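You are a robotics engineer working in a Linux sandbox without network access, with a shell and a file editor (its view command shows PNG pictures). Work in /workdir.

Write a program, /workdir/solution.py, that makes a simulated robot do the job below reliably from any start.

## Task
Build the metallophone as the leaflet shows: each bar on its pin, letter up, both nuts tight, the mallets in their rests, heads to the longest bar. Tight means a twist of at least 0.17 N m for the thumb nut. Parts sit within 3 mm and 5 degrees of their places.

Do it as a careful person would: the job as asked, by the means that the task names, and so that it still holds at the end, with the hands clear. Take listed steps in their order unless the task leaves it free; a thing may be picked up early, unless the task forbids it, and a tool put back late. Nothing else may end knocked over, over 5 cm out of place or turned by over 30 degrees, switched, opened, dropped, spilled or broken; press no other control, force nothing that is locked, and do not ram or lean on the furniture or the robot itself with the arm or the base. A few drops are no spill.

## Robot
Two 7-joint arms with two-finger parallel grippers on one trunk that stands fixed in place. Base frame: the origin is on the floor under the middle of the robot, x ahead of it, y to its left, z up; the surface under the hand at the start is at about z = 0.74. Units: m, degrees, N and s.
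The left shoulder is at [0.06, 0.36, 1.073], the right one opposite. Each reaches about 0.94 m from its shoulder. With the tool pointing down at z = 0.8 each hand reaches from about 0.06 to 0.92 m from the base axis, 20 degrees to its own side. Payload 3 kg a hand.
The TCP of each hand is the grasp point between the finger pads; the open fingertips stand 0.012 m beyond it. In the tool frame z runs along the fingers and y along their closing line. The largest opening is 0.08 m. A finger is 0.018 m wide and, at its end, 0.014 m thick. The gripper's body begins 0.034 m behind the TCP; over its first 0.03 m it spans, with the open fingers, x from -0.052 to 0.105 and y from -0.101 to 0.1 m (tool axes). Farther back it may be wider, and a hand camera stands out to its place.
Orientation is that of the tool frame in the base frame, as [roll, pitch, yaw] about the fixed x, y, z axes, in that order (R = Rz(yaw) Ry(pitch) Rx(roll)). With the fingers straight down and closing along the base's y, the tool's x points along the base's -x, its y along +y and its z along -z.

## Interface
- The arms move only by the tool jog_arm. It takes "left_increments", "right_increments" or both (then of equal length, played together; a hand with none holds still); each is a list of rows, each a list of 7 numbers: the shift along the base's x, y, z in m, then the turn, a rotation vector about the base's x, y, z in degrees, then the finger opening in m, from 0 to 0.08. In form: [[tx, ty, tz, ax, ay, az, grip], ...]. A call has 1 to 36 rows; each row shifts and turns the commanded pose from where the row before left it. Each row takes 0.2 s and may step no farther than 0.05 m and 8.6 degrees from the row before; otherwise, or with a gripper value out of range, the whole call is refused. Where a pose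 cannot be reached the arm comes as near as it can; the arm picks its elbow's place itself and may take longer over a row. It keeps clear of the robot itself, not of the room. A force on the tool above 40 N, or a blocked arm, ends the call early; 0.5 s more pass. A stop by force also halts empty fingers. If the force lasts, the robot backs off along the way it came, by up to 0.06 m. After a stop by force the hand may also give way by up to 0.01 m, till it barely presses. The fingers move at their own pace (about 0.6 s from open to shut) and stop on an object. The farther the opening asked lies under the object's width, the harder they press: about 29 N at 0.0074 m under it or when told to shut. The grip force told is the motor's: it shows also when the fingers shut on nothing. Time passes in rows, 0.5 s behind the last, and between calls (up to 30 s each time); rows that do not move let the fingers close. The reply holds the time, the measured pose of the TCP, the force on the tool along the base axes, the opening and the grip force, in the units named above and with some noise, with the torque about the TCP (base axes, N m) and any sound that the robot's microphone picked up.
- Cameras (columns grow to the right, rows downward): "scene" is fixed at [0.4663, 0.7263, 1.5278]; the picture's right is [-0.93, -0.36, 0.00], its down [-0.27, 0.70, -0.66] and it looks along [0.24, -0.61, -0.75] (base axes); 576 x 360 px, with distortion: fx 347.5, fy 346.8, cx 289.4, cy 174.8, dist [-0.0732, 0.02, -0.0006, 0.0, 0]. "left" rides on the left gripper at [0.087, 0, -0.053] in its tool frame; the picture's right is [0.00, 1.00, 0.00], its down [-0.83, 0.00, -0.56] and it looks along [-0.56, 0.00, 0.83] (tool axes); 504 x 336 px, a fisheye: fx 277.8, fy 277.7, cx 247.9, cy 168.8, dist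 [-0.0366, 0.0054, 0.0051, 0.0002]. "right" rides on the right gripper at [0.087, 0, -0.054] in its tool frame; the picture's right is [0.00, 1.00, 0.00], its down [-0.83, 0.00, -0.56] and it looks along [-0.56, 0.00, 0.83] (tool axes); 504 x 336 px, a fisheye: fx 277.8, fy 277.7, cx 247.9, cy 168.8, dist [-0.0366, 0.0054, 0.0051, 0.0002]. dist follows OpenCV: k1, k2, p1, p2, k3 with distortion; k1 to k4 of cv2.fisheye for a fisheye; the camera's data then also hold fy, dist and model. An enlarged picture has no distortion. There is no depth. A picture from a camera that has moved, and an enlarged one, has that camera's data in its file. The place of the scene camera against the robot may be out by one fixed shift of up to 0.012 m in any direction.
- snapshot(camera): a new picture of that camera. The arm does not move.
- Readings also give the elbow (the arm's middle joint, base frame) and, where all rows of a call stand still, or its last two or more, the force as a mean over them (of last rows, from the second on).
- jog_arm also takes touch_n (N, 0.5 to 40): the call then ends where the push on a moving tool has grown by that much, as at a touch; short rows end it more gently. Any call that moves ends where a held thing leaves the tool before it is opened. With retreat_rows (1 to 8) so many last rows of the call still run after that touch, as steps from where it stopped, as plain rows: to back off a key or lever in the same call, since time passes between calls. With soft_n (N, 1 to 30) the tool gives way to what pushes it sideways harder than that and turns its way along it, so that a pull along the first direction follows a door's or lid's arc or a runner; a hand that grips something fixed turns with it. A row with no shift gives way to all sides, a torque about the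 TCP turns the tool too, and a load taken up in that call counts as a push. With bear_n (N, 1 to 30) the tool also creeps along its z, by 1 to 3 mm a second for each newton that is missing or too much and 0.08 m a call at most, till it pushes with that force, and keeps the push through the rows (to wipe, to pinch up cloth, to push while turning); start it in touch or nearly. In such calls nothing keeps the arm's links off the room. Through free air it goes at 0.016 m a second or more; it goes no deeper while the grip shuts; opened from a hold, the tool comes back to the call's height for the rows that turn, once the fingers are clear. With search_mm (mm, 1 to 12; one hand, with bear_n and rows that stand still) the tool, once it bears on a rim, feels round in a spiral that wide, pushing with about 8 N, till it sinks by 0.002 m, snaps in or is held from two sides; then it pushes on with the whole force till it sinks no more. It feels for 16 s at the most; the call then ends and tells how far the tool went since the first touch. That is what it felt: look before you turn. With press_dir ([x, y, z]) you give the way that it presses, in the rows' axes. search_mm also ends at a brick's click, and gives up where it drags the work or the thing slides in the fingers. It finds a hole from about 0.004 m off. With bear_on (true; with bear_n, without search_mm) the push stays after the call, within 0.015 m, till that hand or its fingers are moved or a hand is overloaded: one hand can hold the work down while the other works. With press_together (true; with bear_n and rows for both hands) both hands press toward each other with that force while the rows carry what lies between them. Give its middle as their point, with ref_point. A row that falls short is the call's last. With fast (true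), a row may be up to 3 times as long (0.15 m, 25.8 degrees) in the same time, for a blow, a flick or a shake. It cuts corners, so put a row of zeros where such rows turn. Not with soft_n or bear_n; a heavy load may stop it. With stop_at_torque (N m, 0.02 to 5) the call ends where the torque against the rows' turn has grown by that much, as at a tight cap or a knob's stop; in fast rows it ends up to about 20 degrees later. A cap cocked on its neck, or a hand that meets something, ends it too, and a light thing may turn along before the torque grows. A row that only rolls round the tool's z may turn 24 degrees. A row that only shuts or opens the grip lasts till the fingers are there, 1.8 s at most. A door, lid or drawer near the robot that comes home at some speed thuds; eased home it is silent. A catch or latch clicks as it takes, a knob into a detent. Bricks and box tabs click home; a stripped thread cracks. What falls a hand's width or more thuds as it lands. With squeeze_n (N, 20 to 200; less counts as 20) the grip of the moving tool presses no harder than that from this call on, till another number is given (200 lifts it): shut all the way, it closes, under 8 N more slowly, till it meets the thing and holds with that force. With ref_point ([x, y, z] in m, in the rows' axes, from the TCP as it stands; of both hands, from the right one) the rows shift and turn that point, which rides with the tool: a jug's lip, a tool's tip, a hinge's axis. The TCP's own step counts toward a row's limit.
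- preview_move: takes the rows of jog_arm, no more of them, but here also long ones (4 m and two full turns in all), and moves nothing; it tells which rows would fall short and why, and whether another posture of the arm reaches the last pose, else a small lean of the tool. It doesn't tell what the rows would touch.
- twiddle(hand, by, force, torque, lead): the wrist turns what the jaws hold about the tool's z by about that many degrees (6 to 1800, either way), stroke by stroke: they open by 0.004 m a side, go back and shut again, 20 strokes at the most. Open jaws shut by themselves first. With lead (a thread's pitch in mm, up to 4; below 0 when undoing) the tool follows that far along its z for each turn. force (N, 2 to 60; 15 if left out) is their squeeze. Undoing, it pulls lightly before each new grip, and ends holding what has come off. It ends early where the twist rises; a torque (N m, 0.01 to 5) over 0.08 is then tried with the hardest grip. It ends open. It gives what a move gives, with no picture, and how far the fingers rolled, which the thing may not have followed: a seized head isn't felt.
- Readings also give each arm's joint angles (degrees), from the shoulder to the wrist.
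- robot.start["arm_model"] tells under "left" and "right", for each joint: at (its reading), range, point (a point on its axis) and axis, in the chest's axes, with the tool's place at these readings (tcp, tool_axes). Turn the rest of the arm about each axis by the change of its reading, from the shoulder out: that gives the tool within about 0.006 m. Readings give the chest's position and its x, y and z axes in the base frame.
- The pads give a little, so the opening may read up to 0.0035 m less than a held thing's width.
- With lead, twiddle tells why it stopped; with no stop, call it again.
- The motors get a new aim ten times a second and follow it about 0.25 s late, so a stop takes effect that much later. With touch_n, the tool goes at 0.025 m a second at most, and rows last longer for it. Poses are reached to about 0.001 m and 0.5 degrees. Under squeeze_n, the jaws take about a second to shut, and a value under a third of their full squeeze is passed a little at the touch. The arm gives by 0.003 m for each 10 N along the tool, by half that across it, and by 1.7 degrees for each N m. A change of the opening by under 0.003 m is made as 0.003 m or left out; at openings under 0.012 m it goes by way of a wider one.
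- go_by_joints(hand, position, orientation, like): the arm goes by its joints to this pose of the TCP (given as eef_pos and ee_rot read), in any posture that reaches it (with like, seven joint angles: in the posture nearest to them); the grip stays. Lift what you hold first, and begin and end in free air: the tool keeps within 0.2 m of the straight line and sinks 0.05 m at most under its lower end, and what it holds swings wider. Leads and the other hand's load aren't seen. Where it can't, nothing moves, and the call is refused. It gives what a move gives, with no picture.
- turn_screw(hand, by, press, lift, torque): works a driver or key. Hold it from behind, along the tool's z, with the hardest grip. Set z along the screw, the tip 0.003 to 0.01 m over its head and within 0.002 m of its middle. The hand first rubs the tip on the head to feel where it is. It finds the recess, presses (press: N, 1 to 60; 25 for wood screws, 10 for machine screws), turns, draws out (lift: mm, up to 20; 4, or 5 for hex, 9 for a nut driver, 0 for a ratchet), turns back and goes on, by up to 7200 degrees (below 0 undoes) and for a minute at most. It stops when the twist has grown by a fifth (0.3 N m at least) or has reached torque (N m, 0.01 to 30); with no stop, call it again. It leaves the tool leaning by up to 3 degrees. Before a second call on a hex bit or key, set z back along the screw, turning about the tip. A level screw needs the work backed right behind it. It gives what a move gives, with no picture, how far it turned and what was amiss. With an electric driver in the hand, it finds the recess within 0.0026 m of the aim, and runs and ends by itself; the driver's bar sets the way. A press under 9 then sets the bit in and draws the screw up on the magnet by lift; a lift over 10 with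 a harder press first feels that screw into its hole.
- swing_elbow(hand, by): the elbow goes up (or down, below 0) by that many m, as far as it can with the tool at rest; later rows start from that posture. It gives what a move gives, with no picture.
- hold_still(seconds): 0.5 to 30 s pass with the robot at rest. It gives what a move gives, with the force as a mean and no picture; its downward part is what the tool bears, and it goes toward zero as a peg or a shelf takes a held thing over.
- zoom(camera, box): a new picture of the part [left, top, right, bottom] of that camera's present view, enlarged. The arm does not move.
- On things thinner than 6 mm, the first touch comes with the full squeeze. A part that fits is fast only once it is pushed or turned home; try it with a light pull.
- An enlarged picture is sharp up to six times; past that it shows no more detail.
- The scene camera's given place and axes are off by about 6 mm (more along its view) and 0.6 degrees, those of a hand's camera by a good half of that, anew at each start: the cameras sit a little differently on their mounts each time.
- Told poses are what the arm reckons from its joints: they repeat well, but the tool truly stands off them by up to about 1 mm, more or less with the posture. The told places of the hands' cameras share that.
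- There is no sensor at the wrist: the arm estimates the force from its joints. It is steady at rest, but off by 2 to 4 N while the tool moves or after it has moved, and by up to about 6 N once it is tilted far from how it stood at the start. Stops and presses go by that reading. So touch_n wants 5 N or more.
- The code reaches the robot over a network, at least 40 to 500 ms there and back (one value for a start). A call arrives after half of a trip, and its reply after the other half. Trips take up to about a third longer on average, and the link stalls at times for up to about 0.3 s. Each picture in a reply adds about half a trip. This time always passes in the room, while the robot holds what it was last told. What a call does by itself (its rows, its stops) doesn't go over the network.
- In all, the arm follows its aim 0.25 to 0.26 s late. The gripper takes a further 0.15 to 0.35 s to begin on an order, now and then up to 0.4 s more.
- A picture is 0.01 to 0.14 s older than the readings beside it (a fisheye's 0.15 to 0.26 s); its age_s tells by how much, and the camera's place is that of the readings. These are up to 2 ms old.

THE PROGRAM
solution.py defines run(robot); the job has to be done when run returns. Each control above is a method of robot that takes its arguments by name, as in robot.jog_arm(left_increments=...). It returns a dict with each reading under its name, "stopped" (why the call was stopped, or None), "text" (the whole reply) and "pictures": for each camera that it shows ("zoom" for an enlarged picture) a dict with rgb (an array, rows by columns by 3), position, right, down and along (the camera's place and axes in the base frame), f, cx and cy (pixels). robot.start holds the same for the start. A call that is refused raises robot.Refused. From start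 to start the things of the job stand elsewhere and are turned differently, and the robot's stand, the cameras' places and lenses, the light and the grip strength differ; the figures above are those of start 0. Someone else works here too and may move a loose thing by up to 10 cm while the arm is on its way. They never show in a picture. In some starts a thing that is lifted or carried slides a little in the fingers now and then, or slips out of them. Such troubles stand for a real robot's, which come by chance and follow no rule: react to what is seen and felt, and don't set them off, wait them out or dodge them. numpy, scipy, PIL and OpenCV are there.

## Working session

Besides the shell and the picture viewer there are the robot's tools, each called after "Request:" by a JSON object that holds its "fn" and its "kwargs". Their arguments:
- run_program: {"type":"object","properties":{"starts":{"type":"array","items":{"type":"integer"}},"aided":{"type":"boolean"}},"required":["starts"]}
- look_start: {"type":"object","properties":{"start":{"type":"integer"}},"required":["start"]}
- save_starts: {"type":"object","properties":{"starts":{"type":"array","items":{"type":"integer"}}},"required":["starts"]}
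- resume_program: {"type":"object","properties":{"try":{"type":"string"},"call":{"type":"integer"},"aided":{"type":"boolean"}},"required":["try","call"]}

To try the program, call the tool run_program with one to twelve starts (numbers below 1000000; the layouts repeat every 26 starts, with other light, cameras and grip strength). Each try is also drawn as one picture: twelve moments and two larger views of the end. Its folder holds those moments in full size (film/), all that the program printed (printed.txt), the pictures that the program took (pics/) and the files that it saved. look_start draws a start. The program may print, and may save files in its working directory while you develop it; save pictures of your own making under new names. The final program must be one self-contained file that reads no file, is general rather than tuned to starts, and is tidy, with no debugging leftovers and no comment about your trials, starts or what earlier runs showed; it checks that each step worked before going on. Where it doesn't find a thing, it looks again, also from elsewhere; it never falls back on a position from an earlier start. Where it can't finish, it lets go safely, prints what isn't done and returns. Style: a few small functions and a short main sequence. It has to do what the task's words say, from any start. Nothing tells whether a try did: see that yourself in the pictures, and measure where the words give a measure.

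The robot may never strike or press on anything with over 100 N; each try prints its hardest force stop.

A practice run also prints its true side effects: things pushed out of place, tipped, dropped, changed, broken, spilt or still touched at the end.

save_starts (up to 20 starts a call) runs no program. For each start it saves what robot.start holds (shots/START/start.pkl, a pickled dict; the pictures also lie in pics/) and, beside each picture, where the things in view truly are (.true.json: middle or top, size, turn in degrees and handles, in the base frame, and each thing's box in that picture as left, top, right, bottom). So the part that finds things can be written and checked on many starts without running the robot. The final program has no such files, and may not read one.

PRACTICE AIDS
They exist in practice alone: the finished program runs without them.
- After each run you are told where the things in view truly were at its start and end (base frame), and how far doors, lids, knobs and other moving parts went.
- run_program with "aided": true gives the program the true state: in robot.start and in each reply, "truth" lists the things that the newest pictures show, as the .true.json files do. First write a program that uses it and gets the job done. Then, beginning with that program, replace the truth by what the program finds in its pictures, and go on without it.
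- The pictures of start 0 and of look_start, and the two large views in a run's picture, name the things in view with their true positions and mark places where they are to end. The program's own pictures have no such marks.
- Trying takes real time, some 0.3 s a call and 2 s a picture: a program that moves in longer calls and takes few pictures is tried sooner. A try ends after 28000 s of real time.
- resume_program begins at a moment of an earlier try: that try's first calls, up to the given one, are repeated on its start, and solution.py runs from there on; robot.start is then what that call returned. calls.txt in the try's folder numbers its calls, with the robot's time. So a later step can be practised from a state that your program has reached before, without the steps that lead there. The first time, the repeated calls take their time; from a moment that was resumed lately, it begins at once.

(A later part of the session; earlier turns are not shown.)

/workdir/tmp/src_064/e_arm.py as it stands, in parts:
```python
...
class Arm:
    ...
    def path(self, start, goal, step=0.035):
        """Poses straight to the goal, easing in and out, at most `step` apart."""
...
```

Request:
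{"fn": "run_program", "kwargs": {"starts": [128,129,130,131,132,133,134,135,136,137,138,139]}}

```text
start 128: the program ran to its end; ended at 1836 s after 671 calls; force stops 0; side effects: none; picture: runs/073_start128/film.png
truly, at the start (base frame, m): metallophone frame middle [0.774, -0.041, 0.784], turned -180.0 degrees; pin rail middle [0.765, 0.388, 0.77], turned 0.0 degrees; keeper strip middle [0.748, -0.338, 0.759], turned 1.0 degrees; red tone bar middle [0.839, -0.226, 0.757], turned -89.0 degrees; orange tone bar middle [0.673, 0.335, 0.757], turned -90.0 degrees; yellow tone bar middle [0.858, 0.277, 0.757], turned -90.0 degrees; green tone bar middle [0.655, -0.286, 0.757], turned -89.0 degrees; teal tone bar middle [0.858, 0.335, 0.757], turned -90.0 degrees; blue tone bar middle [0.654, -0.228, 0.757], turned -89.0 degrees; purple tone bar middle [0.673, 0.277, 0.757], turned -90.0 degrees; white tone bar middle [0.84, -0.284, 0.757], turned -89.0 degrees; mallet middle [0.765, 0.433, 0.758], turned 180.0 degrees; mallet middle [0.749, -0.384, 0.758], turned -179.0 degrees; thumb nut middle [0.608, 0.431, 0.751], turned 180.0 degrees; thumb nut middle [0.592, -0.383, 0.751], turned -179.0 degrees; pin rail tray middle [0.765, 0.353, 0.749], turned -90.0 degrees
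truly, at the end (base frame, m): metallophone frame middle [0.678, 0.023, 0.784], turned -90.0 degrees; pin rail middle [0.75, 0.023, 0.79], turned 90.0 degrees; keeper strip middle [0.75, 0.024, 0.812], turned 90.0 degrees; red tone bar middle [0.709, 0.156, 0.791], turned -89.0 degrees; orange tone bar middle [0.711, 0.118, 0.791], turned -90.0 degrees; yellow tone bar middle [0.713, 0.08, 0.791], turned -90.0 degrees; green tone bar middle [0.715, 0.043, 0.791], turned -90.0 degrees; teal tone bar middle [0.717, 0.004, 0.791], turned -90.0 degrees; blue tone bar middle [0.719, -0.034, 0.791], turned -90.0 degrees; purple tone bar middle [0.721, -0.072, 0.791], turned -90.0 degrees; white tone bar middle [0.722, -0.109, 0.791], turned -90.0 degrees; mallet middle [0.614, 0.023, 0.768], turned -89.0 degrees; mallet middle [0.584, 0.023, 0.768], turned -89.0 degrees; thumb nut middle [0.749, 0.193, 0.823], turned 154.0 degrees; thumb nut middle [0.751, -0.147, 0.823], turned 154.0 degrees; pin rail tray middle [0.765, 0.353, 0.749], turned -90.0 degrees
Trying the green bar again: it slipped out on the way.
The metallophone is built.

start 129: the program ran to its end; ended at 1729 s after 700 calls; force stops 0; side effects: none; picture: runs/073_start129/film.png
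truly, at the start (base frame, m): metallophone frame middle [0.791, 0.076, 0.784], turned -88.0 degrees; pin rail middle [0.765, 0.438, 0.77], turned 0.0 degrees; keeper strip middle [0.769, -0.281, 0.759], turned 1.0 degrees; red tone bar middle [0.86, -0.168, 0.757], turned -89.0 degrees; orange tone bar middle [0.673, 0.385, 0.757], turned -90.0 degrees; yellow tone bar middle [0.858, 0.327, 0.757], turned -90.0 degrees; green tone bar middle [0.676, -0.23, 0.757], turned -89.0 degrees; teal tone bar middle [0.858, 0.385, 0.757], turned -90.0 degrees; blue tone bar middle [0.674, -0.172, 0.757], turned -89.0 degrees; purple tone bar middle [0.673, 0.327, 0.757], turned -90.0 degrees; white tone bar middle [0.861, -0.226, 0.757], turned -89.0 degrees; mallet middle [0.765, 0.483, 0.758], turned 180.0 degrees; mallet middle [0.77, -0.327, 0.758], turned -179.0 degrees; thumb nut middle [0.608, 0.481, 0.751], turned 180.0 degrees; thumb nut middle [0.613, -0.327, 0.751], turned -179.0 degrees; keeper tray middle [0.769, -0.246, 0.749], turned -89.0 degrees
truly, at the end (base frame, m): metallophone frame middle [0.678, 0.079, 0.784], turned -90.0 degrees; pin rail middle [0.75, 0.08, 0.79], turned -90.0 degrees; keeper strip middle [0.75, 0.079, 0.812], turned 90.0 degrees; red tone bar middle [0.709, 0.212, 0.791], turned -90.0 degrees; orange tone bar middle [0.711, 0.174, 0.791], turned -90.0 degrees; yellow tone bar middle [0.713, 0.136, 0.791], turned -90.0 degrees; green tone bar middle [0.714, 0.1, 0.791], turned -91.0 degrees; teal tone bar middle [0.716, 0.06, 0.791], turned -88.0 degrees; blue tone bar middle [0.718, 0.022, 0.791], turned -90.0 degrees; purple tone bar middle [0.719, -0.015, 0.791], turned -90.0 degrees; white tone bar middle [0.719, -0.053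, 0.791], turned -91.0 degrees; mallet middle [0.614, 0.079, 0.768], turned -91.0 degrees; mallet middle [0.584, 0.08, 0.768], turned -90.0 degrees; thumb nut middle [0.75, 0.249, 0.823], turned 154.0 degrees; thumb nut middle [0.749, -0.091, 0.823], turned 114.0 degrees; pin rail tray middle [0.765, 0.403, 0.749], turned -90.0 degrees
The metallophone is built.

start 130: the program ran to its end; ended at 1704 s after 704 calls; force stops 0; side effects: none; picture: runs/073_start130/film.png
truly, at the start (base frame, m): metallophone frame middle [0.755, 0.058, 0.784], turned 177.0 degrees; pin rail middle [0.765, 0.438, 0.77], turned 0.0 degrees; keeper strip middle [0.748, -0.272, 0.759], turned 2.0 degrees; red tone bar middle [0.838, -0.158, 0.757], turned -88.0 degrees; orange tone bar middle [0.672, 0.385, 0.757], turned -90.0 degrees; yellow tone bar middle [0.857, 0.327, 0.757], turned -90.0 degrees; green tone bar middle [0.654, -0.221, 0.757], turned -88.0 degrees; teal tone bar middle [0.857, 0.385, 0.757], turned -90.0 degrees; blue tone bar middle [0.653, -0.163, 0.757], turned -88.0 degrees; purple tone bar middle [0.672, 0.327, 0.757], turned -90.0 degrees; white tone bar middle [0.839, -0.216, 0.757], turned -88.0 degrees; mallet middle [0.765, 0.484, 0.758], turned 180.0 degrees; mallet middle [0.749, -0.317, 0.758], turned -178.0 degrees; thumb nut middle [0.608, 0.481, 0.751], turned -180.0 degrees; thumb nut middle [0.755, -0.22, 0.751], turned -145.0 degrees; keeper tray middle [0.747, -0.237, 0.749], turned -88.0 degrees
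truly, at the end (base frame, m): metallophone frame middle [0.678, 0.084, 0.784], turned -90.0 degrees; pin rail middle [0.75, 0.084, 0.79], turned -90.0 degrees; keeper strip middle [0.75, 0.084, 0.812], turned 90.0 degrees; red tone bar middle [0.709, 0.217, 0.791], turned -91.0 degrees; orange tone bar middle [0.711, 0.179, 0.791], turned -91.0 degrees; yellow tone bar middle [0.714, 0.141, 0.791], turned -90.0 degrees; green tone bar middle [0.715, 0.103, 0.791], turned -91.0 degrees; teal tone bar middle [0.717, 0.065, 0.791], turned -90.0 degrees; blue tone bar middle [0.719, 0.028, 0.791], turned -90.0 degrees; purple tone bar middle [0.721, -0.011, 0.791], turned -90.0 degrees; white tone bar middle [0.722, -0.049, 0.791], turned -90.0 degrees; mallet middle [0.614, 0.084, 0.768], turned -90.0 degrees; mallet middle [0.585, 0.085, 0.768], turned -90.0 degrees; thumb nut middle [0.749, 0.254, 0.823], turned 150.0 degrees; thumb nut middle [0.751, -0.086, 0.823], turned -176.0 degrees; pin rail tray middle [0.765, 0.403, 0.749], turned -90.0 degrees
Trying the thumb nut again: it isn't where it was.
The metallophone is built.

start 131: the program ran to its end; ended at 1589 s after 660 calls; force stops 0; side effects: none; picture: runs/073_start131/film.png
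truly, at the start (base frame, m): metallophone frame middle [0.74, -0.008, 0.784], turned 175.0 degrees; pin rail middle [0.765, 0.338, 0.77], turned 0.0 degrees; keeper strip middle [0.755, -0.364, 0.759], turned 0.0 degrees; red tone bar middle [0.847, -0.253, 0.757], turned -90.0 degrees; orange tone bar middle [0.673, 0.285, 0.757], turned -90.0 degrees; yellow tone bar middle [0.858, 0.227, 0.757], turned -90.0 degrees; green tone bar middle [0.662, -0.311, 0.757], turned -90.0 degrees; teal tone bar middle [0.858, 0.285, 0.757], turned -90.0 degrees; blue tone bar middle [0.662, -0.253, 0.757], turned -90.0 degrees; purple tone bar middle [0.673, 0.227, 0.757], turned -90.0 degrees; white tone bar middle [0.847, -0.311, 0.757], turned -90.0 degrees; mallet middle [0.765, 0.383, 0.758], turned 180.0 degrees; mallet middle [0.755, -0.409, 0.758], turned -180.0 degrees; thumb nut middle [0.608, 0.381, 0.751], turned 180.0 degrees; thumb nut middle [0.598, -0.407, 0.751], turned -180.0 degrees; keeper tray middle [0.755, -0.329, 0.749], turned -90.0 degrees
truly, at the end (base frame, m): metallophone frame middle [0.68, -0.014, 0.784], turned -89.0 degrees; pin rail middle [0.752, -0.013, 0.79], turned -89.0 degrees; keeper strip middle [0.752, -0.014, 0.812], turned 91.0 degrees; red tone bar middle [0.709, 0.12, 0.791], turned -91.0 degrees; orange tone bar middle [0.711, 0.081, 0.791], turned -89.0 degrees; yellow tone bar middle [0.715, 0.043, 0.791], turned -89.0 degrees; green tone bar middle [0.715, 0.005, 0.791], turned -90.0 degrees; teal tone bar middle [0.718, -0.031, 0.791], turned -90.0 degrees; blue tone bar middle [0.721, -0.071, 0.791], turned -90.0 degrees; purple tone bar middle [0.722, -0.107, 0.791], turned -90.0 degrees; white tone bar middle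 [0.723, -0.146, 0.791], turned -89.0 degrees; mallet middle [0.615, -0.015, 0.768], turned -89.0 degrees; mallet middle [0.585, -0.017, 0.768], turned -90.0 degrees; thumb nut middle [0.75, 0.156, 0.823], turned 154.0 degrees; thumb nut middle [0.753, -0.184, 0.823], turned 149.0 degrees; keeper tray middle [0.755, -0.329, 0.749], turned -90.0 degrees
Trying the thumb nut again: it isn't where it was.
The metallophone is built.

start 132: the program ran to its end; ended at 1748 s after 760 calls; force stops 0; side effects: none; picture: runs/073_start132/film.png
truly, at the start (base frame, m): metallophone frame middle [0.758, 0.021, 0.784], turned -167.0 degrees; pin rail middle [0.765, 0.388, 0.77], turned 0.0 degrees; keeper strip middle [0.76, -0.328, 0.759], turned 1.0 degrees; red tone bar middle [0.851, -0.216, 0.757], turned -89.0 degrees; orange tone bar middle [0.672, 0.335, 0.757], turned -90.0 degrees; yellow tone bar middle [0.857, 0.277, 0.757], turned -90.0 degrees; green tone bar middle [0.667, -0.277, 0.757], turned -89.0 degrees; teal tone bar middle [0.857, 0.335, 0.757], turned -90.0 degrees; blue tone bar middle [0.665, -0.219, 0.757], turned -89.0 degrees; purple tone bar middle [0.672, 0.277, 0.757], turned -90.0 degrees; white tone bar middle [0.852, -0.274, 0.757], turned -89.0 degrees; mallet middle [0.765, 0.434, 0.758], turned 180.0 degrees; mallet middle [0.761, -0.374, 0.758], turned -179.0 degrees; thumb nut middle [0.608, 0.431, 0.751], turned -180.0 degrees; thumb nut middle [0.604, -0.374, 0.751], turned -179.0 degrees; keeper tray middle [0.76, -0.293, 0.749], turned -89.0 degrees
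truly, at the end (base frame, m): metallophone frame middle [0.679, 0.03, 0.784], turned -90.0 degrees; pin rail middle [0.751, 0.03, 0.79], turned 90.0 degrees; keeper strip middle [0.752, 0.03, 0.812], turned 90.0 degrees; red tone bar middle [0.711, 0.163, 0.791], turned -91.0 degrees; orange tone bar middle [0.713, 0.124, 0.791], turned -90.0 degrees; yellow tone bar middle [0.715, 0.086, 0.791], turned -90.0 degrees; green tone bar middle [0.716, 0.049, 0.791], turned -90.0 degrees; teal tone bar middle [0.718, 0.011, 0.791], turned -90.0 degrees; blue tone bar middle [0.72, -0.026, 0.791], turned -90.0 degrees; purple tone bar middle [0.72, -0.065, 0.791], turned -90.0 degrees; white tone bar middle [0.722, -0.103, 0.791], turned -90.0 degrees; mallet middle [0.615, 0.03, 0.768], turned -90.0 degrees; mallet middle [0.585, 0.032, 0.768], turned -90.0 degrees; thumb nut middle [0.752, 0.2, 0.823], turned 153.0 degrees; thumb nut middle [0.75, -0.14, 0.823], turned 151.0 degrees; pin rail tray middle [0.765, 0.353, 0.749], turned -90.0 degrees
Trying the teal bar again: it won't go onto its seat.
Trying the purple bar again: it slipped out on the way.
The metallophone is built.

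start 133: the program ran to its end; ended at 1695 s after 700 calls; force stops 0; side effects: none; picture: runs/073_start133/film.png
truly, at the start (base frame, m): metallophone frame middle [0.76, 0.135, 0.784], turned -171.0 degrees; pin rail middle [0.765, 0.488, 0.77], turned 0.0 degrees; keeper strip middle [0.751, -0.232, 0.759], turned -4.0 degrees; red tone bar middle [0.85, -0.127, 0.757], turned -94.0 degrees; orange tone bar middle [0.673, 0.435, 0.757], turned -90.0 degrees; yellow tone bar middle [0.858, 0.377, 0.757], turned -90.0 degrees; green tone bar middle [0.662, -0.173, 0.757], turned -94.0 degrees; teal tone bar middle [0.858, 0.435, 0.757], turned -90.0 degrees; blue tone bar middle [0.665, -0.115, 0.757], turned -94.0 degrees; purple tone bar middle [0.673, 0.377, 0.757], turned -90.0 degrees; white tone bar middle [0.846, -0.185, 0.757], turned -94.0 degrees; mallet middle [0.765, 0.533, 0.758], turned 180.0 degrees; mallet middle [0.747, -0.277, 0.758], turned 176.0 degrees; thumb nut middle [0.608, 0.531, 0.751], turned 180.0 degrees; thumb nut middle [0.58, -0.118, 0.751], turned -152.0 degrees; keeper tray middle [0.752, -0.197, 0.749], turned -94.0 degrees
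truly, at the end (base frame, m): metallophone frame middle [0.679, 0.132, 0.784], turned -90.0 degrees; pin rail middle [0.751, 0.133, 0.79], turned -90.0 degrees; keeper strip middle [0.751, 0.132, 0.812], turned 91.0 degrees; red tone bar middle [0.709, 0.267, 0.791], turned -90.0 degrees; orange tone bar middle [0.711, 0.226, 0.791], turned -88.0 degrees; yellow tone bar middle [0.714, 0.189, 0.791], turned -90.0 degrees; green tone bar middle [0.715, 0.151, 0.791], turned -90.0 degrees; teal tone bar middle [0.718, 0.113, 0.791], turned -90.0 degrees; blue tone bar middle [0.72, 0.075, 0.791], turned -90.0 degrees; purple tone bar middle [0.722, 0.038, 0.791], turned -90.0 degrees; white tone bar middle [0.722, 0.0, 0.791], turned -90.0 degrees; mallet middle [0.614, 0.131, 0.768], turned -90.0 degrees; mallet middle [0.585, 0.13, 0.768], turned -90.0 degrees; thumb nut middle [0.75, 0.302, 0.823], turned 147.0 degrees; thumb nut middle [0.752, -0.038, 0.823], turned 172.0 degrees; pin rail tray middle [0.765, 0.453, 0.749], turned -90.0 degrees
The metallophone is built.

start 134: the program ran to its end; ended at 2066 s after 770 calls; force stops 0; side effects: none; picture: runs/073_start134/film.png
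truly, at the start (base frame, m): metallophone frame middle [0.742, 0.072, 0.784], turned -89.0 degrees; pin rail middle [0.765, 0.438, 0.77], turned 0.0 degrees; keeper strip middle [0.765, -0.281, 0.759], turned 2.0 degrees; red tone bar middle [0.852, -0.166, 0.757], turned -88.0 degrees; orange tone bar middle [0.673, 0.385, 0.757], turned -90.0 degrees; yellow tone bar middle [0.858, 0.327, 0.757], turned -90.0 degrees; green tone bar middle [0.67, -0.232, 0.757], turned -88.0 degrees; teal tone bar middle [0.858, 0.385, 0.757], turned -90.0 degrees; blue tone bar middle [0.667, -0.174, 0.757], turned -88.0 degrees; purple tone bar middle [0.673, 0.327, 0.757], turned -90.0 degrees; white tone bar middle [0.855, -0.224, 0.757], turned -88.0 degrees; mallet middle [0.765, 0.483, 0.758], turned 180.0 degrees; mallet middle [0.767, -0.326, 0.758], turned -178.0 degrees; thumb nut middle [0.608, 0.481, 0.751], turned 180.0 degrees; thumb nut middle [0.61, -0.33, 0.751], turned -178.0 degrees; pin rail tray middle [0.765, 0.403, 0.749], turned -90.0 degrees
truly, at the end (base frame, m): metallophone frame middle [0.68, 0.08, 0.784], turned -90.0 degrees; pin rail middle [0.752, 0.08, 0.79], turned -90.0 degrees; keeper strip middle [0.751, 0.079, 0.812], turned 90.0 degrees; red tone bar middle [0.709, 0.213, 0.791], turned -90.0 degrees; orange tone bar middle [0.712, 0.174, 0.791], turned -90.0 degrees; yellow tone bar middle [0.714, 0.136, 0.791], turned -89.0 degrees; green tone bar middle [0.715, 0.098, 0.791], turned -90.0 degrees; teal tone bar middle [0.718, 0.06, 0.791], turned -90.0 degrees; blue tone bar middle [0.721, 0.021, 0.791], turned -89.0 degrees; purple tone bar middle [0.723, -0.016, 0.791], turned -89.0 degrees; white tone bar middle [0.723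, -0.053, 0.791], turned -90.0 degrees; mallet middle [0.616, 0.079, 0.768], turned -90.0 degrees; mallet middle [0.586, 0.077, 0.768], turned -90.0 degrees; thumb nut middle [0.75, 0.25, 0.823], turned 151.0 degrees; thumb nut middle [0.753, -0.09, 0.823], turned 154.0 degrees; pin rail tray middle [0.765, 0.403, 0.749], turned -90.0 degrees
Trying the teal bar again: it won't go onto its seat.
The metallophone is built.

start 135: the program ran to its end; ended at 1747 s after 731 calls; force stops 0; side effects: none; picture: runs/073_start135/film.png
truly, at the start (base frame, m): metallophone frame middle [0.807, 0.088, 0.784], turned -88.0 degrees; pin rail middle [0.765, 0.438, 0.77], turned 0.0 degrees; keeper strip middle [0.765, -0.278, 0.759], turned 0.0 degrees; red tone bar middle [0.857, -0.167, 0.757], turned -90.0 degrees; orange tone bar middle [0.673, 0.385, 0.757], turned -90.0 degrees; yellow tone bar middle [0.858, 0.327, 0.757], turned -90.0 degrees; green tone bar middle [0.672, -0.225, 0.757], turned -90.0 degrees; teal tone bar middle [0.858, 0.385, 0.757], turned -90.0 degrees; blue tone bar middle [0.672, -0.167, 0.757], turned -90.0 degrees; purple tone bar middle [0.673, 0.327, 0.757], turned -90.0 degrees; white tone bar middle [0.857, -0.225, 0.757], turned -90.0 degrees; mallet middle [0.765, 0.483, 0.758], turned 180.0 degrees; mallet middle [0.765, -0.324, 0.758], turned 180.0 degrees; thumb nut middle [0.595, 0.498, 0.752], turned -57.0 degrees; thumb nut middle [0.562, -0.33, 0.749], turned 12.0 degrees; keeper tray middle [0.765, -0.243, 0.749], turned -90.0 degrees
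truly, at the end (base frame, m): metallophone frame middle [0.679, 0.08, 0.784], turned -90.0 degrees; pin rail middle [0.751, 0.08, 0.79], turned -90.0 degrees; keeper strip middle [0.751, 0.08, 0.812], turned 90.0 degrees; red tone bar middle [0.709, 0.213, 0.791], turned -90.0 degrees; orange tone bar middle [0.711, 0.174, 0.791], turned -90.0 degrees; yellow tone bar middle [0.714, 0.137, 0.791], turned -90.0 degrees; green tone bar middle [0.715, 0.099, 0.791], turned -90.0 degrees; teal tone bar middle [0.717, 0.061, 0.791], turned -90.0 degrees; blue tone bar middle [0.72, 0.023, 0.791], turned -90.0 degrees; purple tone bar middle [0.722, -0.015, 0.791], turned -90.0 degrees; white tone bar middle [0.722, -0.053, 0.791], turned -90.0 degrees; mallet middle [0.615, 0.079, 0.768], turned -90.0 degrees; mallet middle [0.585, 0.08, 0.768], turned -89.0 degrees; thumb nut middle [0.75, 0.25, 0.823], turned -98.0 degrees; thumb nut middle [0.751, -0.09, 0.823], turned -19.0 degrees; pin rail tray middle [0.765, 0.403, 0.749], turned -90.0 degrees
Trying the thumb nut again: it isn't where it was.
Trying the thumb nut again: it lies otherwise than it seemed.
The metallophone is built.

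start 136: the program ran to its end; ended at 1622 s after 652 calls; force stops 0; side effects: none; picture: runs/073_start136/film.png
truly, at the start (base frame, m): metallophone frame middle [0.769, -0.058, 0.784], turned -174.0 degrees; pin rail middle [0.765, 0.338, 0.77], turned 0.0 degrees; keeper strip middle [0.753, -0.367, 0.759], turned -1.0 degrees; red tone bar middle [0.847, -0.258, 0.757], turned -91.0 degrees; orange tone bar middle [0.672, 0.285, 0.757], turned -90.0 degrees; yellow tone bar middle [0.857, 0.227, 0.757], turned -90.0 degrees; green tone bar middle [0.661, -0.312, 0.757], turned -91.0 degrees; teal tone bar middle [0.857, 0.285, 0.757], turned -90.0 degrees; blue tone bar middle [0.662, -0.254, 0.757], turned -91.0 degrees; purple tone bar middle [0.672, 0.227, 0.757], turned -90.0 degrees; white tone bar middle [0.846, -0.316, 0.757], turned -91.0 degrees; mallet middle [0.765, 0.384, 0.758], turned 180.0 degrees; mallet middle [0.752, -0.413, 0.758], turned 179.0 degrees; thumb nut middle [0.608, 0.381, 0.751], turned -180.0 degrees; thumb nut middle [0.595, -0.407, 0.751], turned 179.0 degrees; keeper tray middle [0.753, -0.332, 0.749], turned -91.0 degrees
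truly, at the end (base frame, m): metallophone frame middle [0.68, -0.014, 0.784], turned -90.0 degrees; pin rail middle [0.753, -0.014, 0.79], turned -90.0 degrees; keeper strip middle [0.753, -0.014, 0.812], turned 90.0 degrees; red tone bar middle [0.711, 0.119, 0.791], turned -91.0 degrees; orange tone bar middle [0.713, 0.08, 0.791], turned -90.0 degrees; yellow tone bar middle [0.716, 0.042, 0.791], turned -90.0 degrees; green tone bar middle [0.717, 0.005, 0.791], turned -90.0 degrees; teal tone bar middle [0.719, -0.034, 0.791], turned -90.0 degrees; blue tone bar middle [0.721, -0.071, 0.791], turned -90.0 degrees; purple tone bar middle [0.722, -0.108, 0.791], turned -90.0 degrees; white tone bar middle [0.723, -0.147, 0.791], turned -90.0 degrees; mallet middle [0.617, -0.015, 0.768], turned -90.0 degrees; mallet middle [0.587, -0.015, 0.768], turned -90.0 degrees; thumb nut middle [0.752, 0.156, 0.823], turned 151.0 degrees; thumb nut middle [0.752, -0.184, 0.823], turned 147.0 degrees; keeper tray middle [0.753, -0.332, 0.749], turned -91.0 degrees
The metallophone is built.

start 137: the program ran to its end; ended at 1770 s after 723 calls; force stops 0; side effects: none; picture: runs/073_start137/film.png
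truly, at the start (base frame, m): metallophone frame middle [0.799, 0.029, 0.784], turned -97.0 degrees; pin rail middle [0.765, 0.388, 0.77], turned 0.0 degrees; keeper strip middle [0.745, -0.333, 0.759], turned 0.0 degrees; red tone bar middle [0.838, -0.223, 0.757], turned -90.0 degrees; orange tone bar middle [0.672, 0.335, 0.757], turned -90.0 degrees; yellow tone bar middle [0.857, 0.277, 0.757], turned -90.0 degrees; green tone bar middle [0.653, -0.28, 0.757], turned -90.0 degrees; teal tone bar middle [0.857, 0.335, 0.757], turned -90.0 degrees; blue tone bar middle [0.653, -0.222, 0.757], turned -90.0 degrees; purple tone bar middle [0.672, 0.277, 0.757], turned -90.0 degrees; white tone bar middle [0.838, -0.281, 0.757], turned -90.0 degrees; mallet middle [0.765, 0.434, 0.758], turned 180.0 degrees; mallet middle [0.745, -0.379, 0.758], turned 180.0 degrees; thumb nut middle [0.608, 0.431, 0.751], turned -180.0 degrees; thumb nut middle [0.582, -0.383, 0.751], turned -88.0 degrees; keeper tray middle [0.745, -0.298, 0.749], turned -90.0 degrees
truly, at the end (base frame, m): metallophone frame middle [0.679, 0.028, 0.784], turned -90.0 degrees; pin rail middle [0.75, 0.027, 0.79], turned -90.0 degrees; keeper strip middle [0.75, 0.028, 0.812], turned 90.0 degrees; red tone bar middle [0.709, 0.16, 0.791], turned -90.0 degrees; orange tone bar middle [0.711, 0.121, 0.791], turned -90.0 degrees; yellow tone bar middle [0.713, 0.083, 0.791], turned -90.0 degrees; green tone bar middle [0.715, 0.046, 0.791], turned -90.0 degrees; teal tone bar middle [0.717, 0.008, 0.791], turned -90.0 degrees; blue tone bar middle [0.718, -0.03, 0.791], turned -90.0 degrees; purple tone bar middle [0.72, -0.068, 0.791], turned -90.0 degrees; white tone bar middle [0.721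, -0.106, 0.791], turned -91.0 degrees; mallet middle [0.614, 0.027, 0.768], turned -90.0 degrees; mallet middle [0.585, 0.028, 0.768], turned -90.0 degrees; thumb nut middle [0.751, 0.197, 0.823], turned 152.0 degrees; thumb nut middle [0.75, -0.143, 0.823], turned -119.0 degrees; pin rail tray middle [0.765, 0.353, 0.749], turned -90.0 degrees
Trying the pin rail again: it isn't in the fingers.
The metallophone is built.

start 138: the program ran to its end; ended at 1816 s after 690 calls; force stops 0; side effects: none; picture: runs/073_start138/film.png
truly, at the start (base frame, m): metallophone frame middle [0.77, 0.011, 0.784], turned 172.0 degrees; pin rail middle [0.765, 0.438, 0.77], turned 0.0 degrees; keeper strip middle [0.765, -0.278, 0.759], turned 0.0 degrees; red tone bar middle [0.857, -0.167, 0.757], turned -90.0 degrees; orange tone bar middle [0.673, 0.385, 0.757], turned -90.0 degrees; yellow tone bar middle [0.858, 0.327, 0.757], turned -90.0 degrees; green tone bar middle [0.672, -0.225, 0.757], turned -90.0 degrees; teal tone bar middle [0.858, 0.385, 0.757], turned -90.0 degrees; blue tone bar middle [0.672, -0.167, 0.757], turned -90.0 degrees; purple tone bar middle [0.673, 0.327, 0.757], turned -90.0 degrees; white tone bar middle [0.857, -0.225, 0.757], turned -90.0 degrees; mallet middle [0.765, 0.483, 0.758], turned 180.0 degrees; mallet middle [0.765, -0.324, 0.758], turned 180.0 degrees; thumb nut middle [0.608, 0.481, 0.751], turned 180.0 degrees; thumb nut middle [0.608, -0.321, 0.751], turned 180.0 degrees; pin rail tray middle [0.765, 0.403, 0.749], turned -90.0 degrees
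truly, at the end (base frame, m): metallophone frame middle [0.679, 0.08, 0.784], turned -90.0 degrees; pin rail middle [0.751, 0.08, 0.79], turned -89.0 degrees; keeper strip middle [0.75, 0.08, 0.812], turned 90.0 degrees; red tone bar middle [0.708, 0.212, 0.791], turned -89.0 degrees; orange tone bar middle [0.711, 0.174, 0.791], turned -89.0 degrees; yellow tone bar middle [0.714, 0.137, 0.791], turned -90.0 degrees; green tone bar middle [0.715, 0.099, 0.791], turned -89.0 degrees; teal tone bar middle [0.717, 0.061, 0.791], turned -90.0 degrees; blue tone bar middle [0.72, 0.023, 0.791], turned -89.0 degrees; purple tone bar middle [0.721, -0.015, 0.791], turned -90.0 degrees; white tone bar middle [0.723, -0.053, 0.791], turned -90.0 degrees; mallet middle [0.615, 0.079, 0.768], turned -90.0 degrees; mallet middle [0.585, 0.081, 0.768], turned -89.0 degrees; thumb nut middle [0.75, 0.251, 0.823], turned 153.0 degrees; thumb nut middle [0.752, -0.089, 0.823], turned 148.0 degrees; pin rail tray middle [0.766, 0.402, 0.749], turned -90.0 degrees
Trying the thumb nut again: it isn't where it was.
The metallophone is built.

start 139: the program ran to its end; ended at 1847 s after 738 calls; force stops 0; side effects: none; picture: runs/073_start139/film.png
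truly, at the start (base frame, m): metallophone frame middle [0.758, 0.07, 0.784], turned -88.0 degrees; pin rail middle [0.765, 0.438, 0.77], turned 0.0 degrees; keeper strip middle [0.761, -0.288, 0.759], turned -3.0 degrees; red tone bar middle [0.858, -0.182, 0.757], turned -93.0 degrees; orange tone bar middle [0.673, 0.385, 0.757], turned -90.0 degrees; yellow tone bar middle [0.858, 0.327, 0.757], turned -90.0 degrees; green tone bar middle [0.671, -0.231, 0.757], turned -93.0 degrees; teal tone bar middle [0.858, 0.385, 0.757], turned -90.0 degrees; blue tone bar middle [0.673, -0.173, 0.757], turned -93.0 degrees; purple tone bar middle [0.673, 0.327, 0.757], turned -90.0 degrees; white tone bar middle [0.856, -0.24, 0.757], turned -93.0 degrees; mallet middle [0.765, 0.483, 0.758], turned 180.0 degrees; mallet middle [0.759, -0.334, 0.758], turned 177.0 degrees; thumb nut middle [0.608, 0.481, 0.751], turned 180.0 degrees; thumb nut middle [0.602, -0.324, 0.751], turned 177.0 degrees; keeper tray middle [0.762, -0.253, 0.749], turned -93.0 degrees
truly, at the end (base frame, m): metallophone frame middle [0.679, 0.076, 0.784], turned -89.0 degrees; pin rail middle [0.752, 0.077, 0.79], turned -89.0 degrees; keeper strip middle [0.752, 0.076, 0.812], turned 90.0 degrees; red tone bar middle [0.709, 0.208, 0.791], turned -89.0 degrees; orange tone bar middle [0.711, 0.171, 0.791], turned -90.0 degrees; yellow tone bar middle [0.715, 0.133, 0.791], turned -90.0 degrees; green tone bar middle [0.716, 0.096, 0.791], turned -91.0 degrees; teal tone bar middle [0.719, 0.057, 0.791], turned -90.0 degrees; blue tone bar middle [0.721, 0.02, 0.791], turned -89.0 degrees; purple tone bar middle [0.723, -0.018, 0.791], turned -89.0 degrees; white tone bar middle [0.724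, -0.057, 0.791], turned -89.0 degrees; mallet middle [0.615, 0.076, 0.768], turned -90.0 degrees; mallet middle [0.585, 0.074, 0.768], turned -90.0 degrees; thumb nut middle [0.749, 0.247, 0.823], turned 150.0 degrees; thumb nut middle [0.753, -0.093, 0.823], turned 153.0 degrees; pin rail tray middle [0.765, 0.403, 0.749], turned -90.0 degrees
Trying the thumb nut again: it isn't where it was.
Trying the thumb nut again: the fingers met something.
The metallophone is built.
```

```bash
cd /workdir && cp solution.py tmp/final_073.py && rm -rf tmp/src_073 && cp -r src tmp/src_073 && ls runs/073_start128 runs/073_start128/film && ls runs/073_start128/pics | tail -8 && python3 -c "
from PIL import Image
print(Image.open('runs/073_start128/film.png').size)"
```

```text
runs/073_start128:
calls.txt
film
film.png
pics
printed.txt
solution.py

runs/073_start128/film:
00_0s.png
01_53s.png
02_95s.png
03_197s.png
04_291s.png
05_404s.png
06_577s.png
07_797s.png
08_1040s.png
09_1327s.png
10_1566s.png
11_1836s.png
724_left.json
724_left.png
725_zoom.json
725_zoom.png
727_left.json
727_left.png
728_zoom.json
728_zoom.png
(1280, 1000)
```

View /workdir/runs/073_start132/film.png

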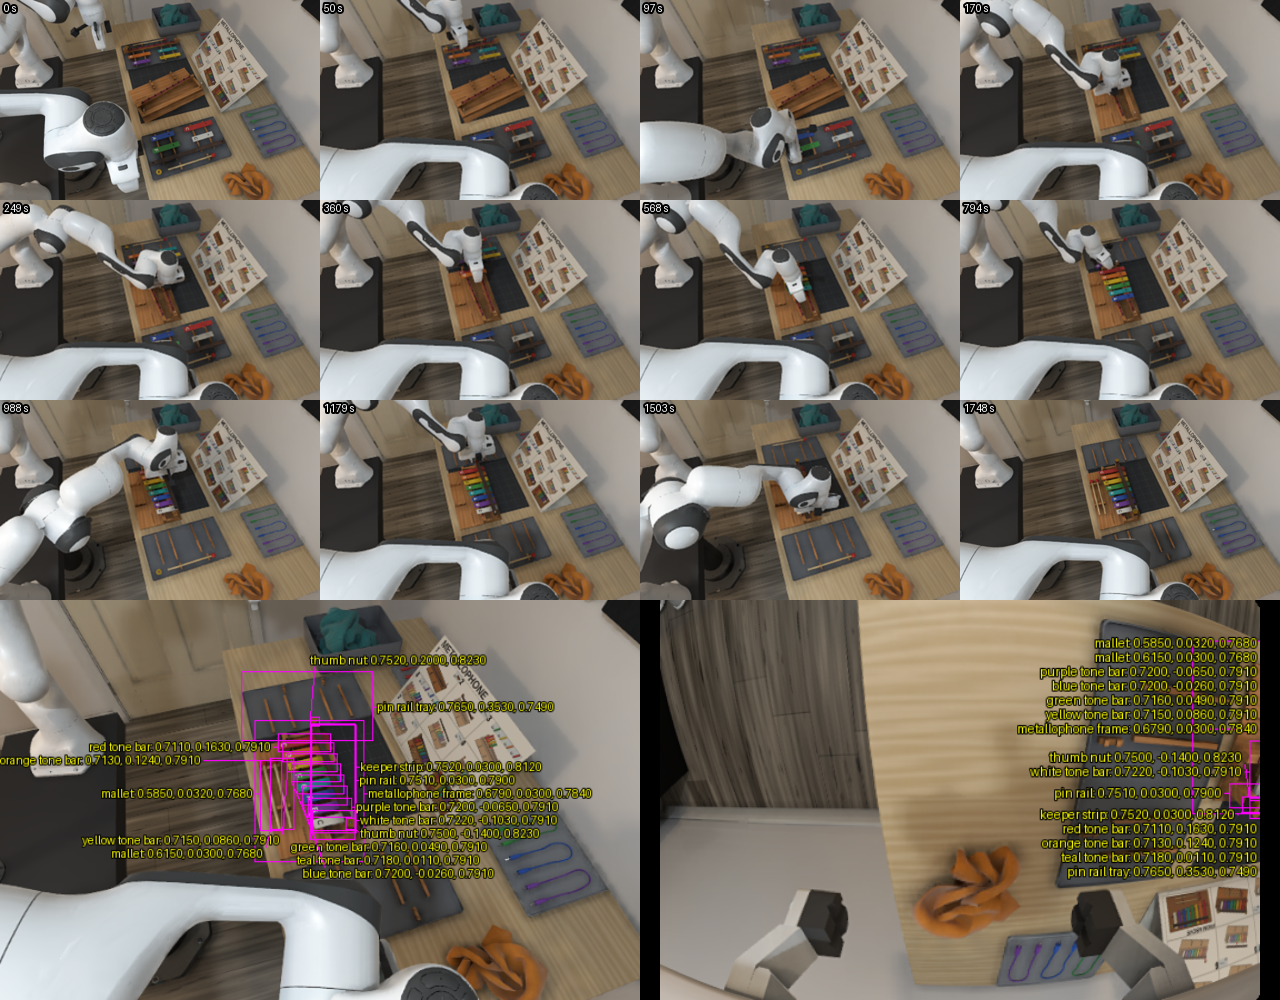

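```bash
cd /workdir && cat > tmp/endmont.py <<'E'
import sys, glob, os
from PIL import Image, ImageDraw
runs=sys.argv[2:]
tiles=[]
for r in runs:
    ps=sorted([p for p in glob.glob(f'runs/{r}/pics/*.png') if 'zoom' not in p and 'scene' not in p], key=lambda p:int(os.path.basename(p).split('_')[0]))
    for p in ps[-2:-1]:
        im=Image.open(p).convert('RGB'); ImageDraw.Draw(im).text((4,4),r+' '+os.path.basename(p),fill='yellow'); tiles.append(im)
W,H=tiles[0].size
M=Image.new('RGB',(W*3,H*((len(tiles)+2)//3)))
for i,t in enumerate(tiles): M.paste(t,(i%3*W,i//3*H))
M.save(sys.argv[1])
E
python3 tmp/endmont.py tmp/m.png $(for s in $(seq 128 139); do echo 073_start$s; done); cat runs/073_start132/printed.txt | tail
```

```text
Trying the teal bar again: it won't go onto its seat.
Trying the purple bar again: it slipped out on the way.
The metallophone is built.
```

View /workdir/tmp/m.png

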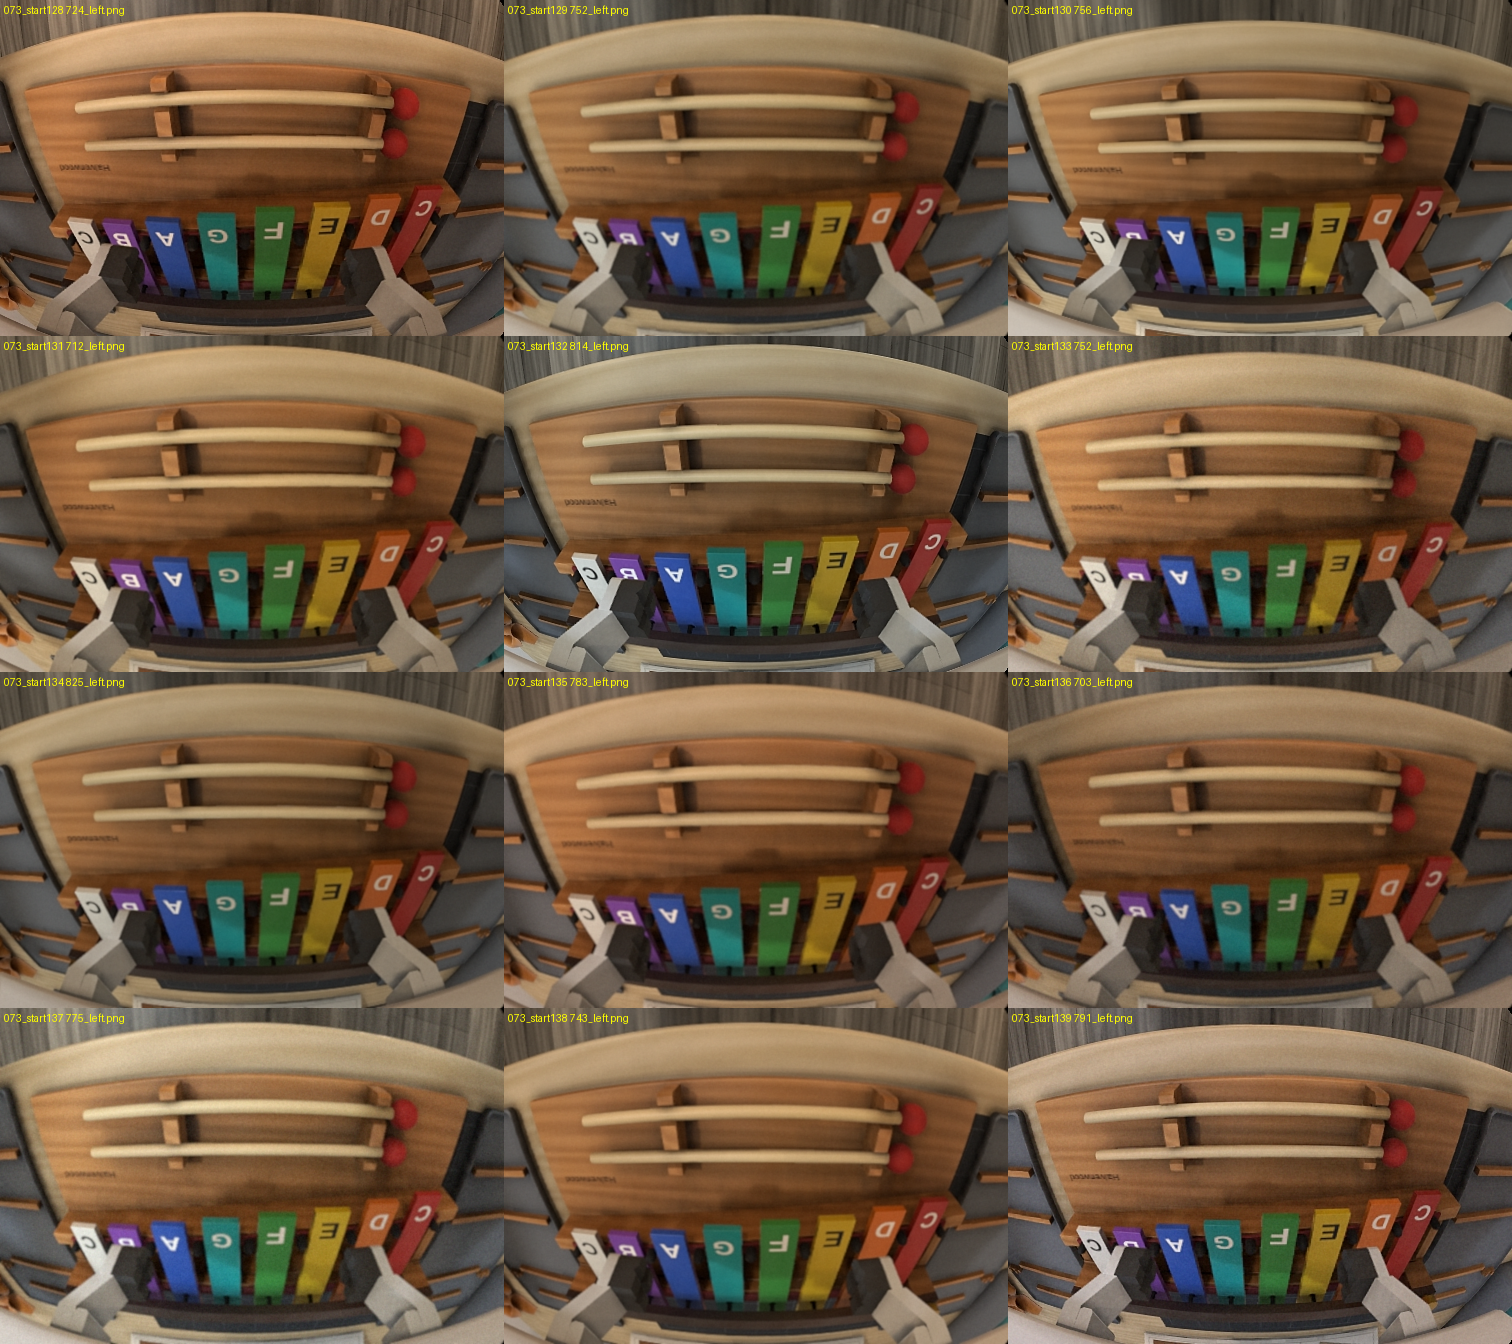

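```bash
cd /workdir && cat tmp/seq.py; grep -n twiddle runs/073_start129/calls.txt | cut -c1-200; head -5 runs/073_start129/calls.txt | cut -c1-250; ls src; cat mk.sh; cat src/z_dev.py | head -60
```

```text
import sys, json, glob, os, numpy as np
run, a, b = sys.argv[1], int(sys.argv[2]), int(sys.argv[3])
prev = 0
out = []
for l in open(f'/workdir/runs/{run}/calls.txt'):
    n, t, _, name = l.split()[:4]; n = int(n); t = float(t)
    if a <= n <= b:
        fs = glob.glob(f'/workdir/runs/{run}/pics/{n:03d}_*.json')
        s = ''
        if name == 'snapshot':
            for f in fs:
                j = json.load(open(f)); s += ' %s %s' % (os.path.basename(f)[4:5], np.round(np.array(j['position']) * 1000).astype(int))
        out.append(f"{n}:{name[:3]}{t - prev:.0f}{s}" + ('\n' if name == 'snapshot' else ''))
    prev = t
print(' '.join(out))
511:511 1153.8 s twiddle
520:520 1234.9 s twiddle
522:522 1267.6 s twiddle
571:571 1396.4 s twiddle
580:580 1479.0 s twiddle
582:582 1513.3 s twiddle
1 3.3 s jog_arm
2 4.2 s jog_arm
3 7.3 s jog_arm
4 7.5 s snapshot
5 10.3 s jog_arm
a_geom.py
b_model.py
c_parts.py
d_view.py
e_arm.py
f_find.py
g_job.py
z_dev.py
cd /workdir; cat src/[a-z]_*.py > solution.py; python3 -m pyflakes solution.py 2>/dev/null; python3 -c "import ast;ast.parse(open('solution.py').read())"


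import os, pickle, time
_D = dict(t=0, n=0, k=0, truth=[], t0=time.time())
def _fmt(a):
    if isinstance(a, np.ndarray) and a.shape == (4, 4):
        e = Rotation.from_matrix(a[:3, :3]).as_euler("xyz", degrees=True)
        return "[%.1f %.1f %.1f|%.1f %.1f %.1f]" % (*(a[:3, 3] * 1000), *e)
    if isinstance(a, np.ndarray): return "(" + " ".join("%g" % round(float(v), 2) for v in a.ravel()) + ")"
    if isinstance(a, list): return "[" + " ".join(map(_fmt, a)) + "]"
    return str(a)
def log(*a):
    with open("log.txt", "a") as f: f.write("%d t%.0f " % (_D["n"], _D["t"]) + " ".join(map(_fmt, a)) + "\n")
def dbg_err(part, T):
    c = apply(T, (0, 0, dict(bar=3, frame=44.5, rail=16.5, strip=5, nut=6.5, mallet=0)[part.kind] * MM))
    near = [t for t in _D["truth"] if part.kind in t["name"] and "tray" not in t["name"] and (part.kind != "bar" or part.name.split()[0] in t["name"])]
    if not near: return ""
    t = min(near, key=lambda t: np.linalg.norm(c - t["centre"]))
    return "err " + _fmt(((c - t["centre"]) * 1000).round(1)) + " tilt %s" % t.get("tilt")
def dbg_fit(part, views, T, guess, sure, hiders):
    _D["k"] += 1
    log("  fit#%d" % _D["k"], part.name, round(sure, 2), T, "d", (gap(guess, T) / spread(1, 1)).round(1), dbg_err(part, T))
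    ims = []
    for v in views[-2:]:
        im = np.ascontiguousarray(v.lens["rgb"][..., ::-1]).copy()
        pl, out, off, cl, px = find_edges(v, part.model, T, 0.0015, hiders)
        for p, o, c, x in zip(v.pixels(pl), off, cl, px):
            cv2.circle(im, tuple(int(q) for q in np.round(p * 16)), 12, (0, 255, 0) if abs(o) < 2.5e-4 + .6 * x and c > .3 else (255, 0, 255), -1, cv2.LINE_AA, 4)
        ims.append(cv2.copyMakeBorder(im, 0, max(0, 504 - im.shape[0]), 0, max(0, 504 - im.shape[1]), 0)[:504, :504])
    cv2.imwrite("fit%03d.jpg" % _D["k"], np.hstack(ims))
    if _D["truth"]:
        pickle.dump(dict(name=part.name, T=T, guess=guess, hiders=hiders, truth=_D["truth"], views=[({**v.lens, "rgb": cv2.imencode(".png", v.lens["rgb"])[1]}, v.camera.mount, v.camera.cast, v.hand) for v in views]), open("fit%03d.pkl" % _D["k"], "wb"))
class _Spy:
    def __init__(s, r): s.r = r; s.start = r.start; s.Refused = r.Refused
    def __getattr__(s, name):
        def call(**k):
            out = getattr(s.r, name)(**k); _D["n"] += 1; _D["t"] = out.get("time_s", _D["t"])
            if name == "snapshot" and out.get("truth"): _D["truth"] = out["truth"]
            if out.get("stopped"): log("STOP", name, out["stopped"][:90 if "as much as was asked" in out["stopped"] else 300])
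            rest = [l for l in out.get("text", "").split("\n") if not l.startswith(("stops so far", "chest", "left_", "right_", "time_s", "left joints", "right joints", "stopped", "truth")) and l.strip()]
            if rest and name not in ("snapshot", "zoom"): log("TEXT", name, " / ".join(rest)[:500])
            return out
        return call
def dbg_checkpoint(bench, **more):
    state = dict(n=_D["n"], k=_D["k"], more=more, surroundings=bench.surroundings, parts=[(p.pose, p.seated) for p in [bench.frame] + bench.parts],
                 arms=[{**{k: v for k, v in vars(a).items() if k not in ("robot", "camera")}, "cam": vars(a.camera)} for a in bench.arms])
    pickle.dump(state, open("ck%d.pkl" % _D["n"], "wb")); log("CHECKPOINT", _D["n"])
def dbg_restore(robot, path):
    import types
    state = pickle.load(open(path, "rb"))
    bench = _Bench(types.SimpleNamespace(start=pickle.load(open("/workdir/shots/0/start.pkl", "rb"))))
    for a, d in zip(bench.arms, state["arms"]):
        vars(a.camera).update(d.pop("cam")); vars(a).update(d); a.robot = _Spy(robot)
    for p, (p.pose, p.seated) in zip([bench.frame] + bench.parts, state["parts"]): pass
    bench.surroundings = state["surroundings"]; _D.update(n=state["n"], k=state["k"], more=state["more"])
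    return bench
_Bench, _run, _install = Bench, run, install
def install(bench, part):
    if part.seated and "RESUME" in globals(): return
    log("=====", part.name); dbg_checkpoint(bench); _install(bench, part)
```

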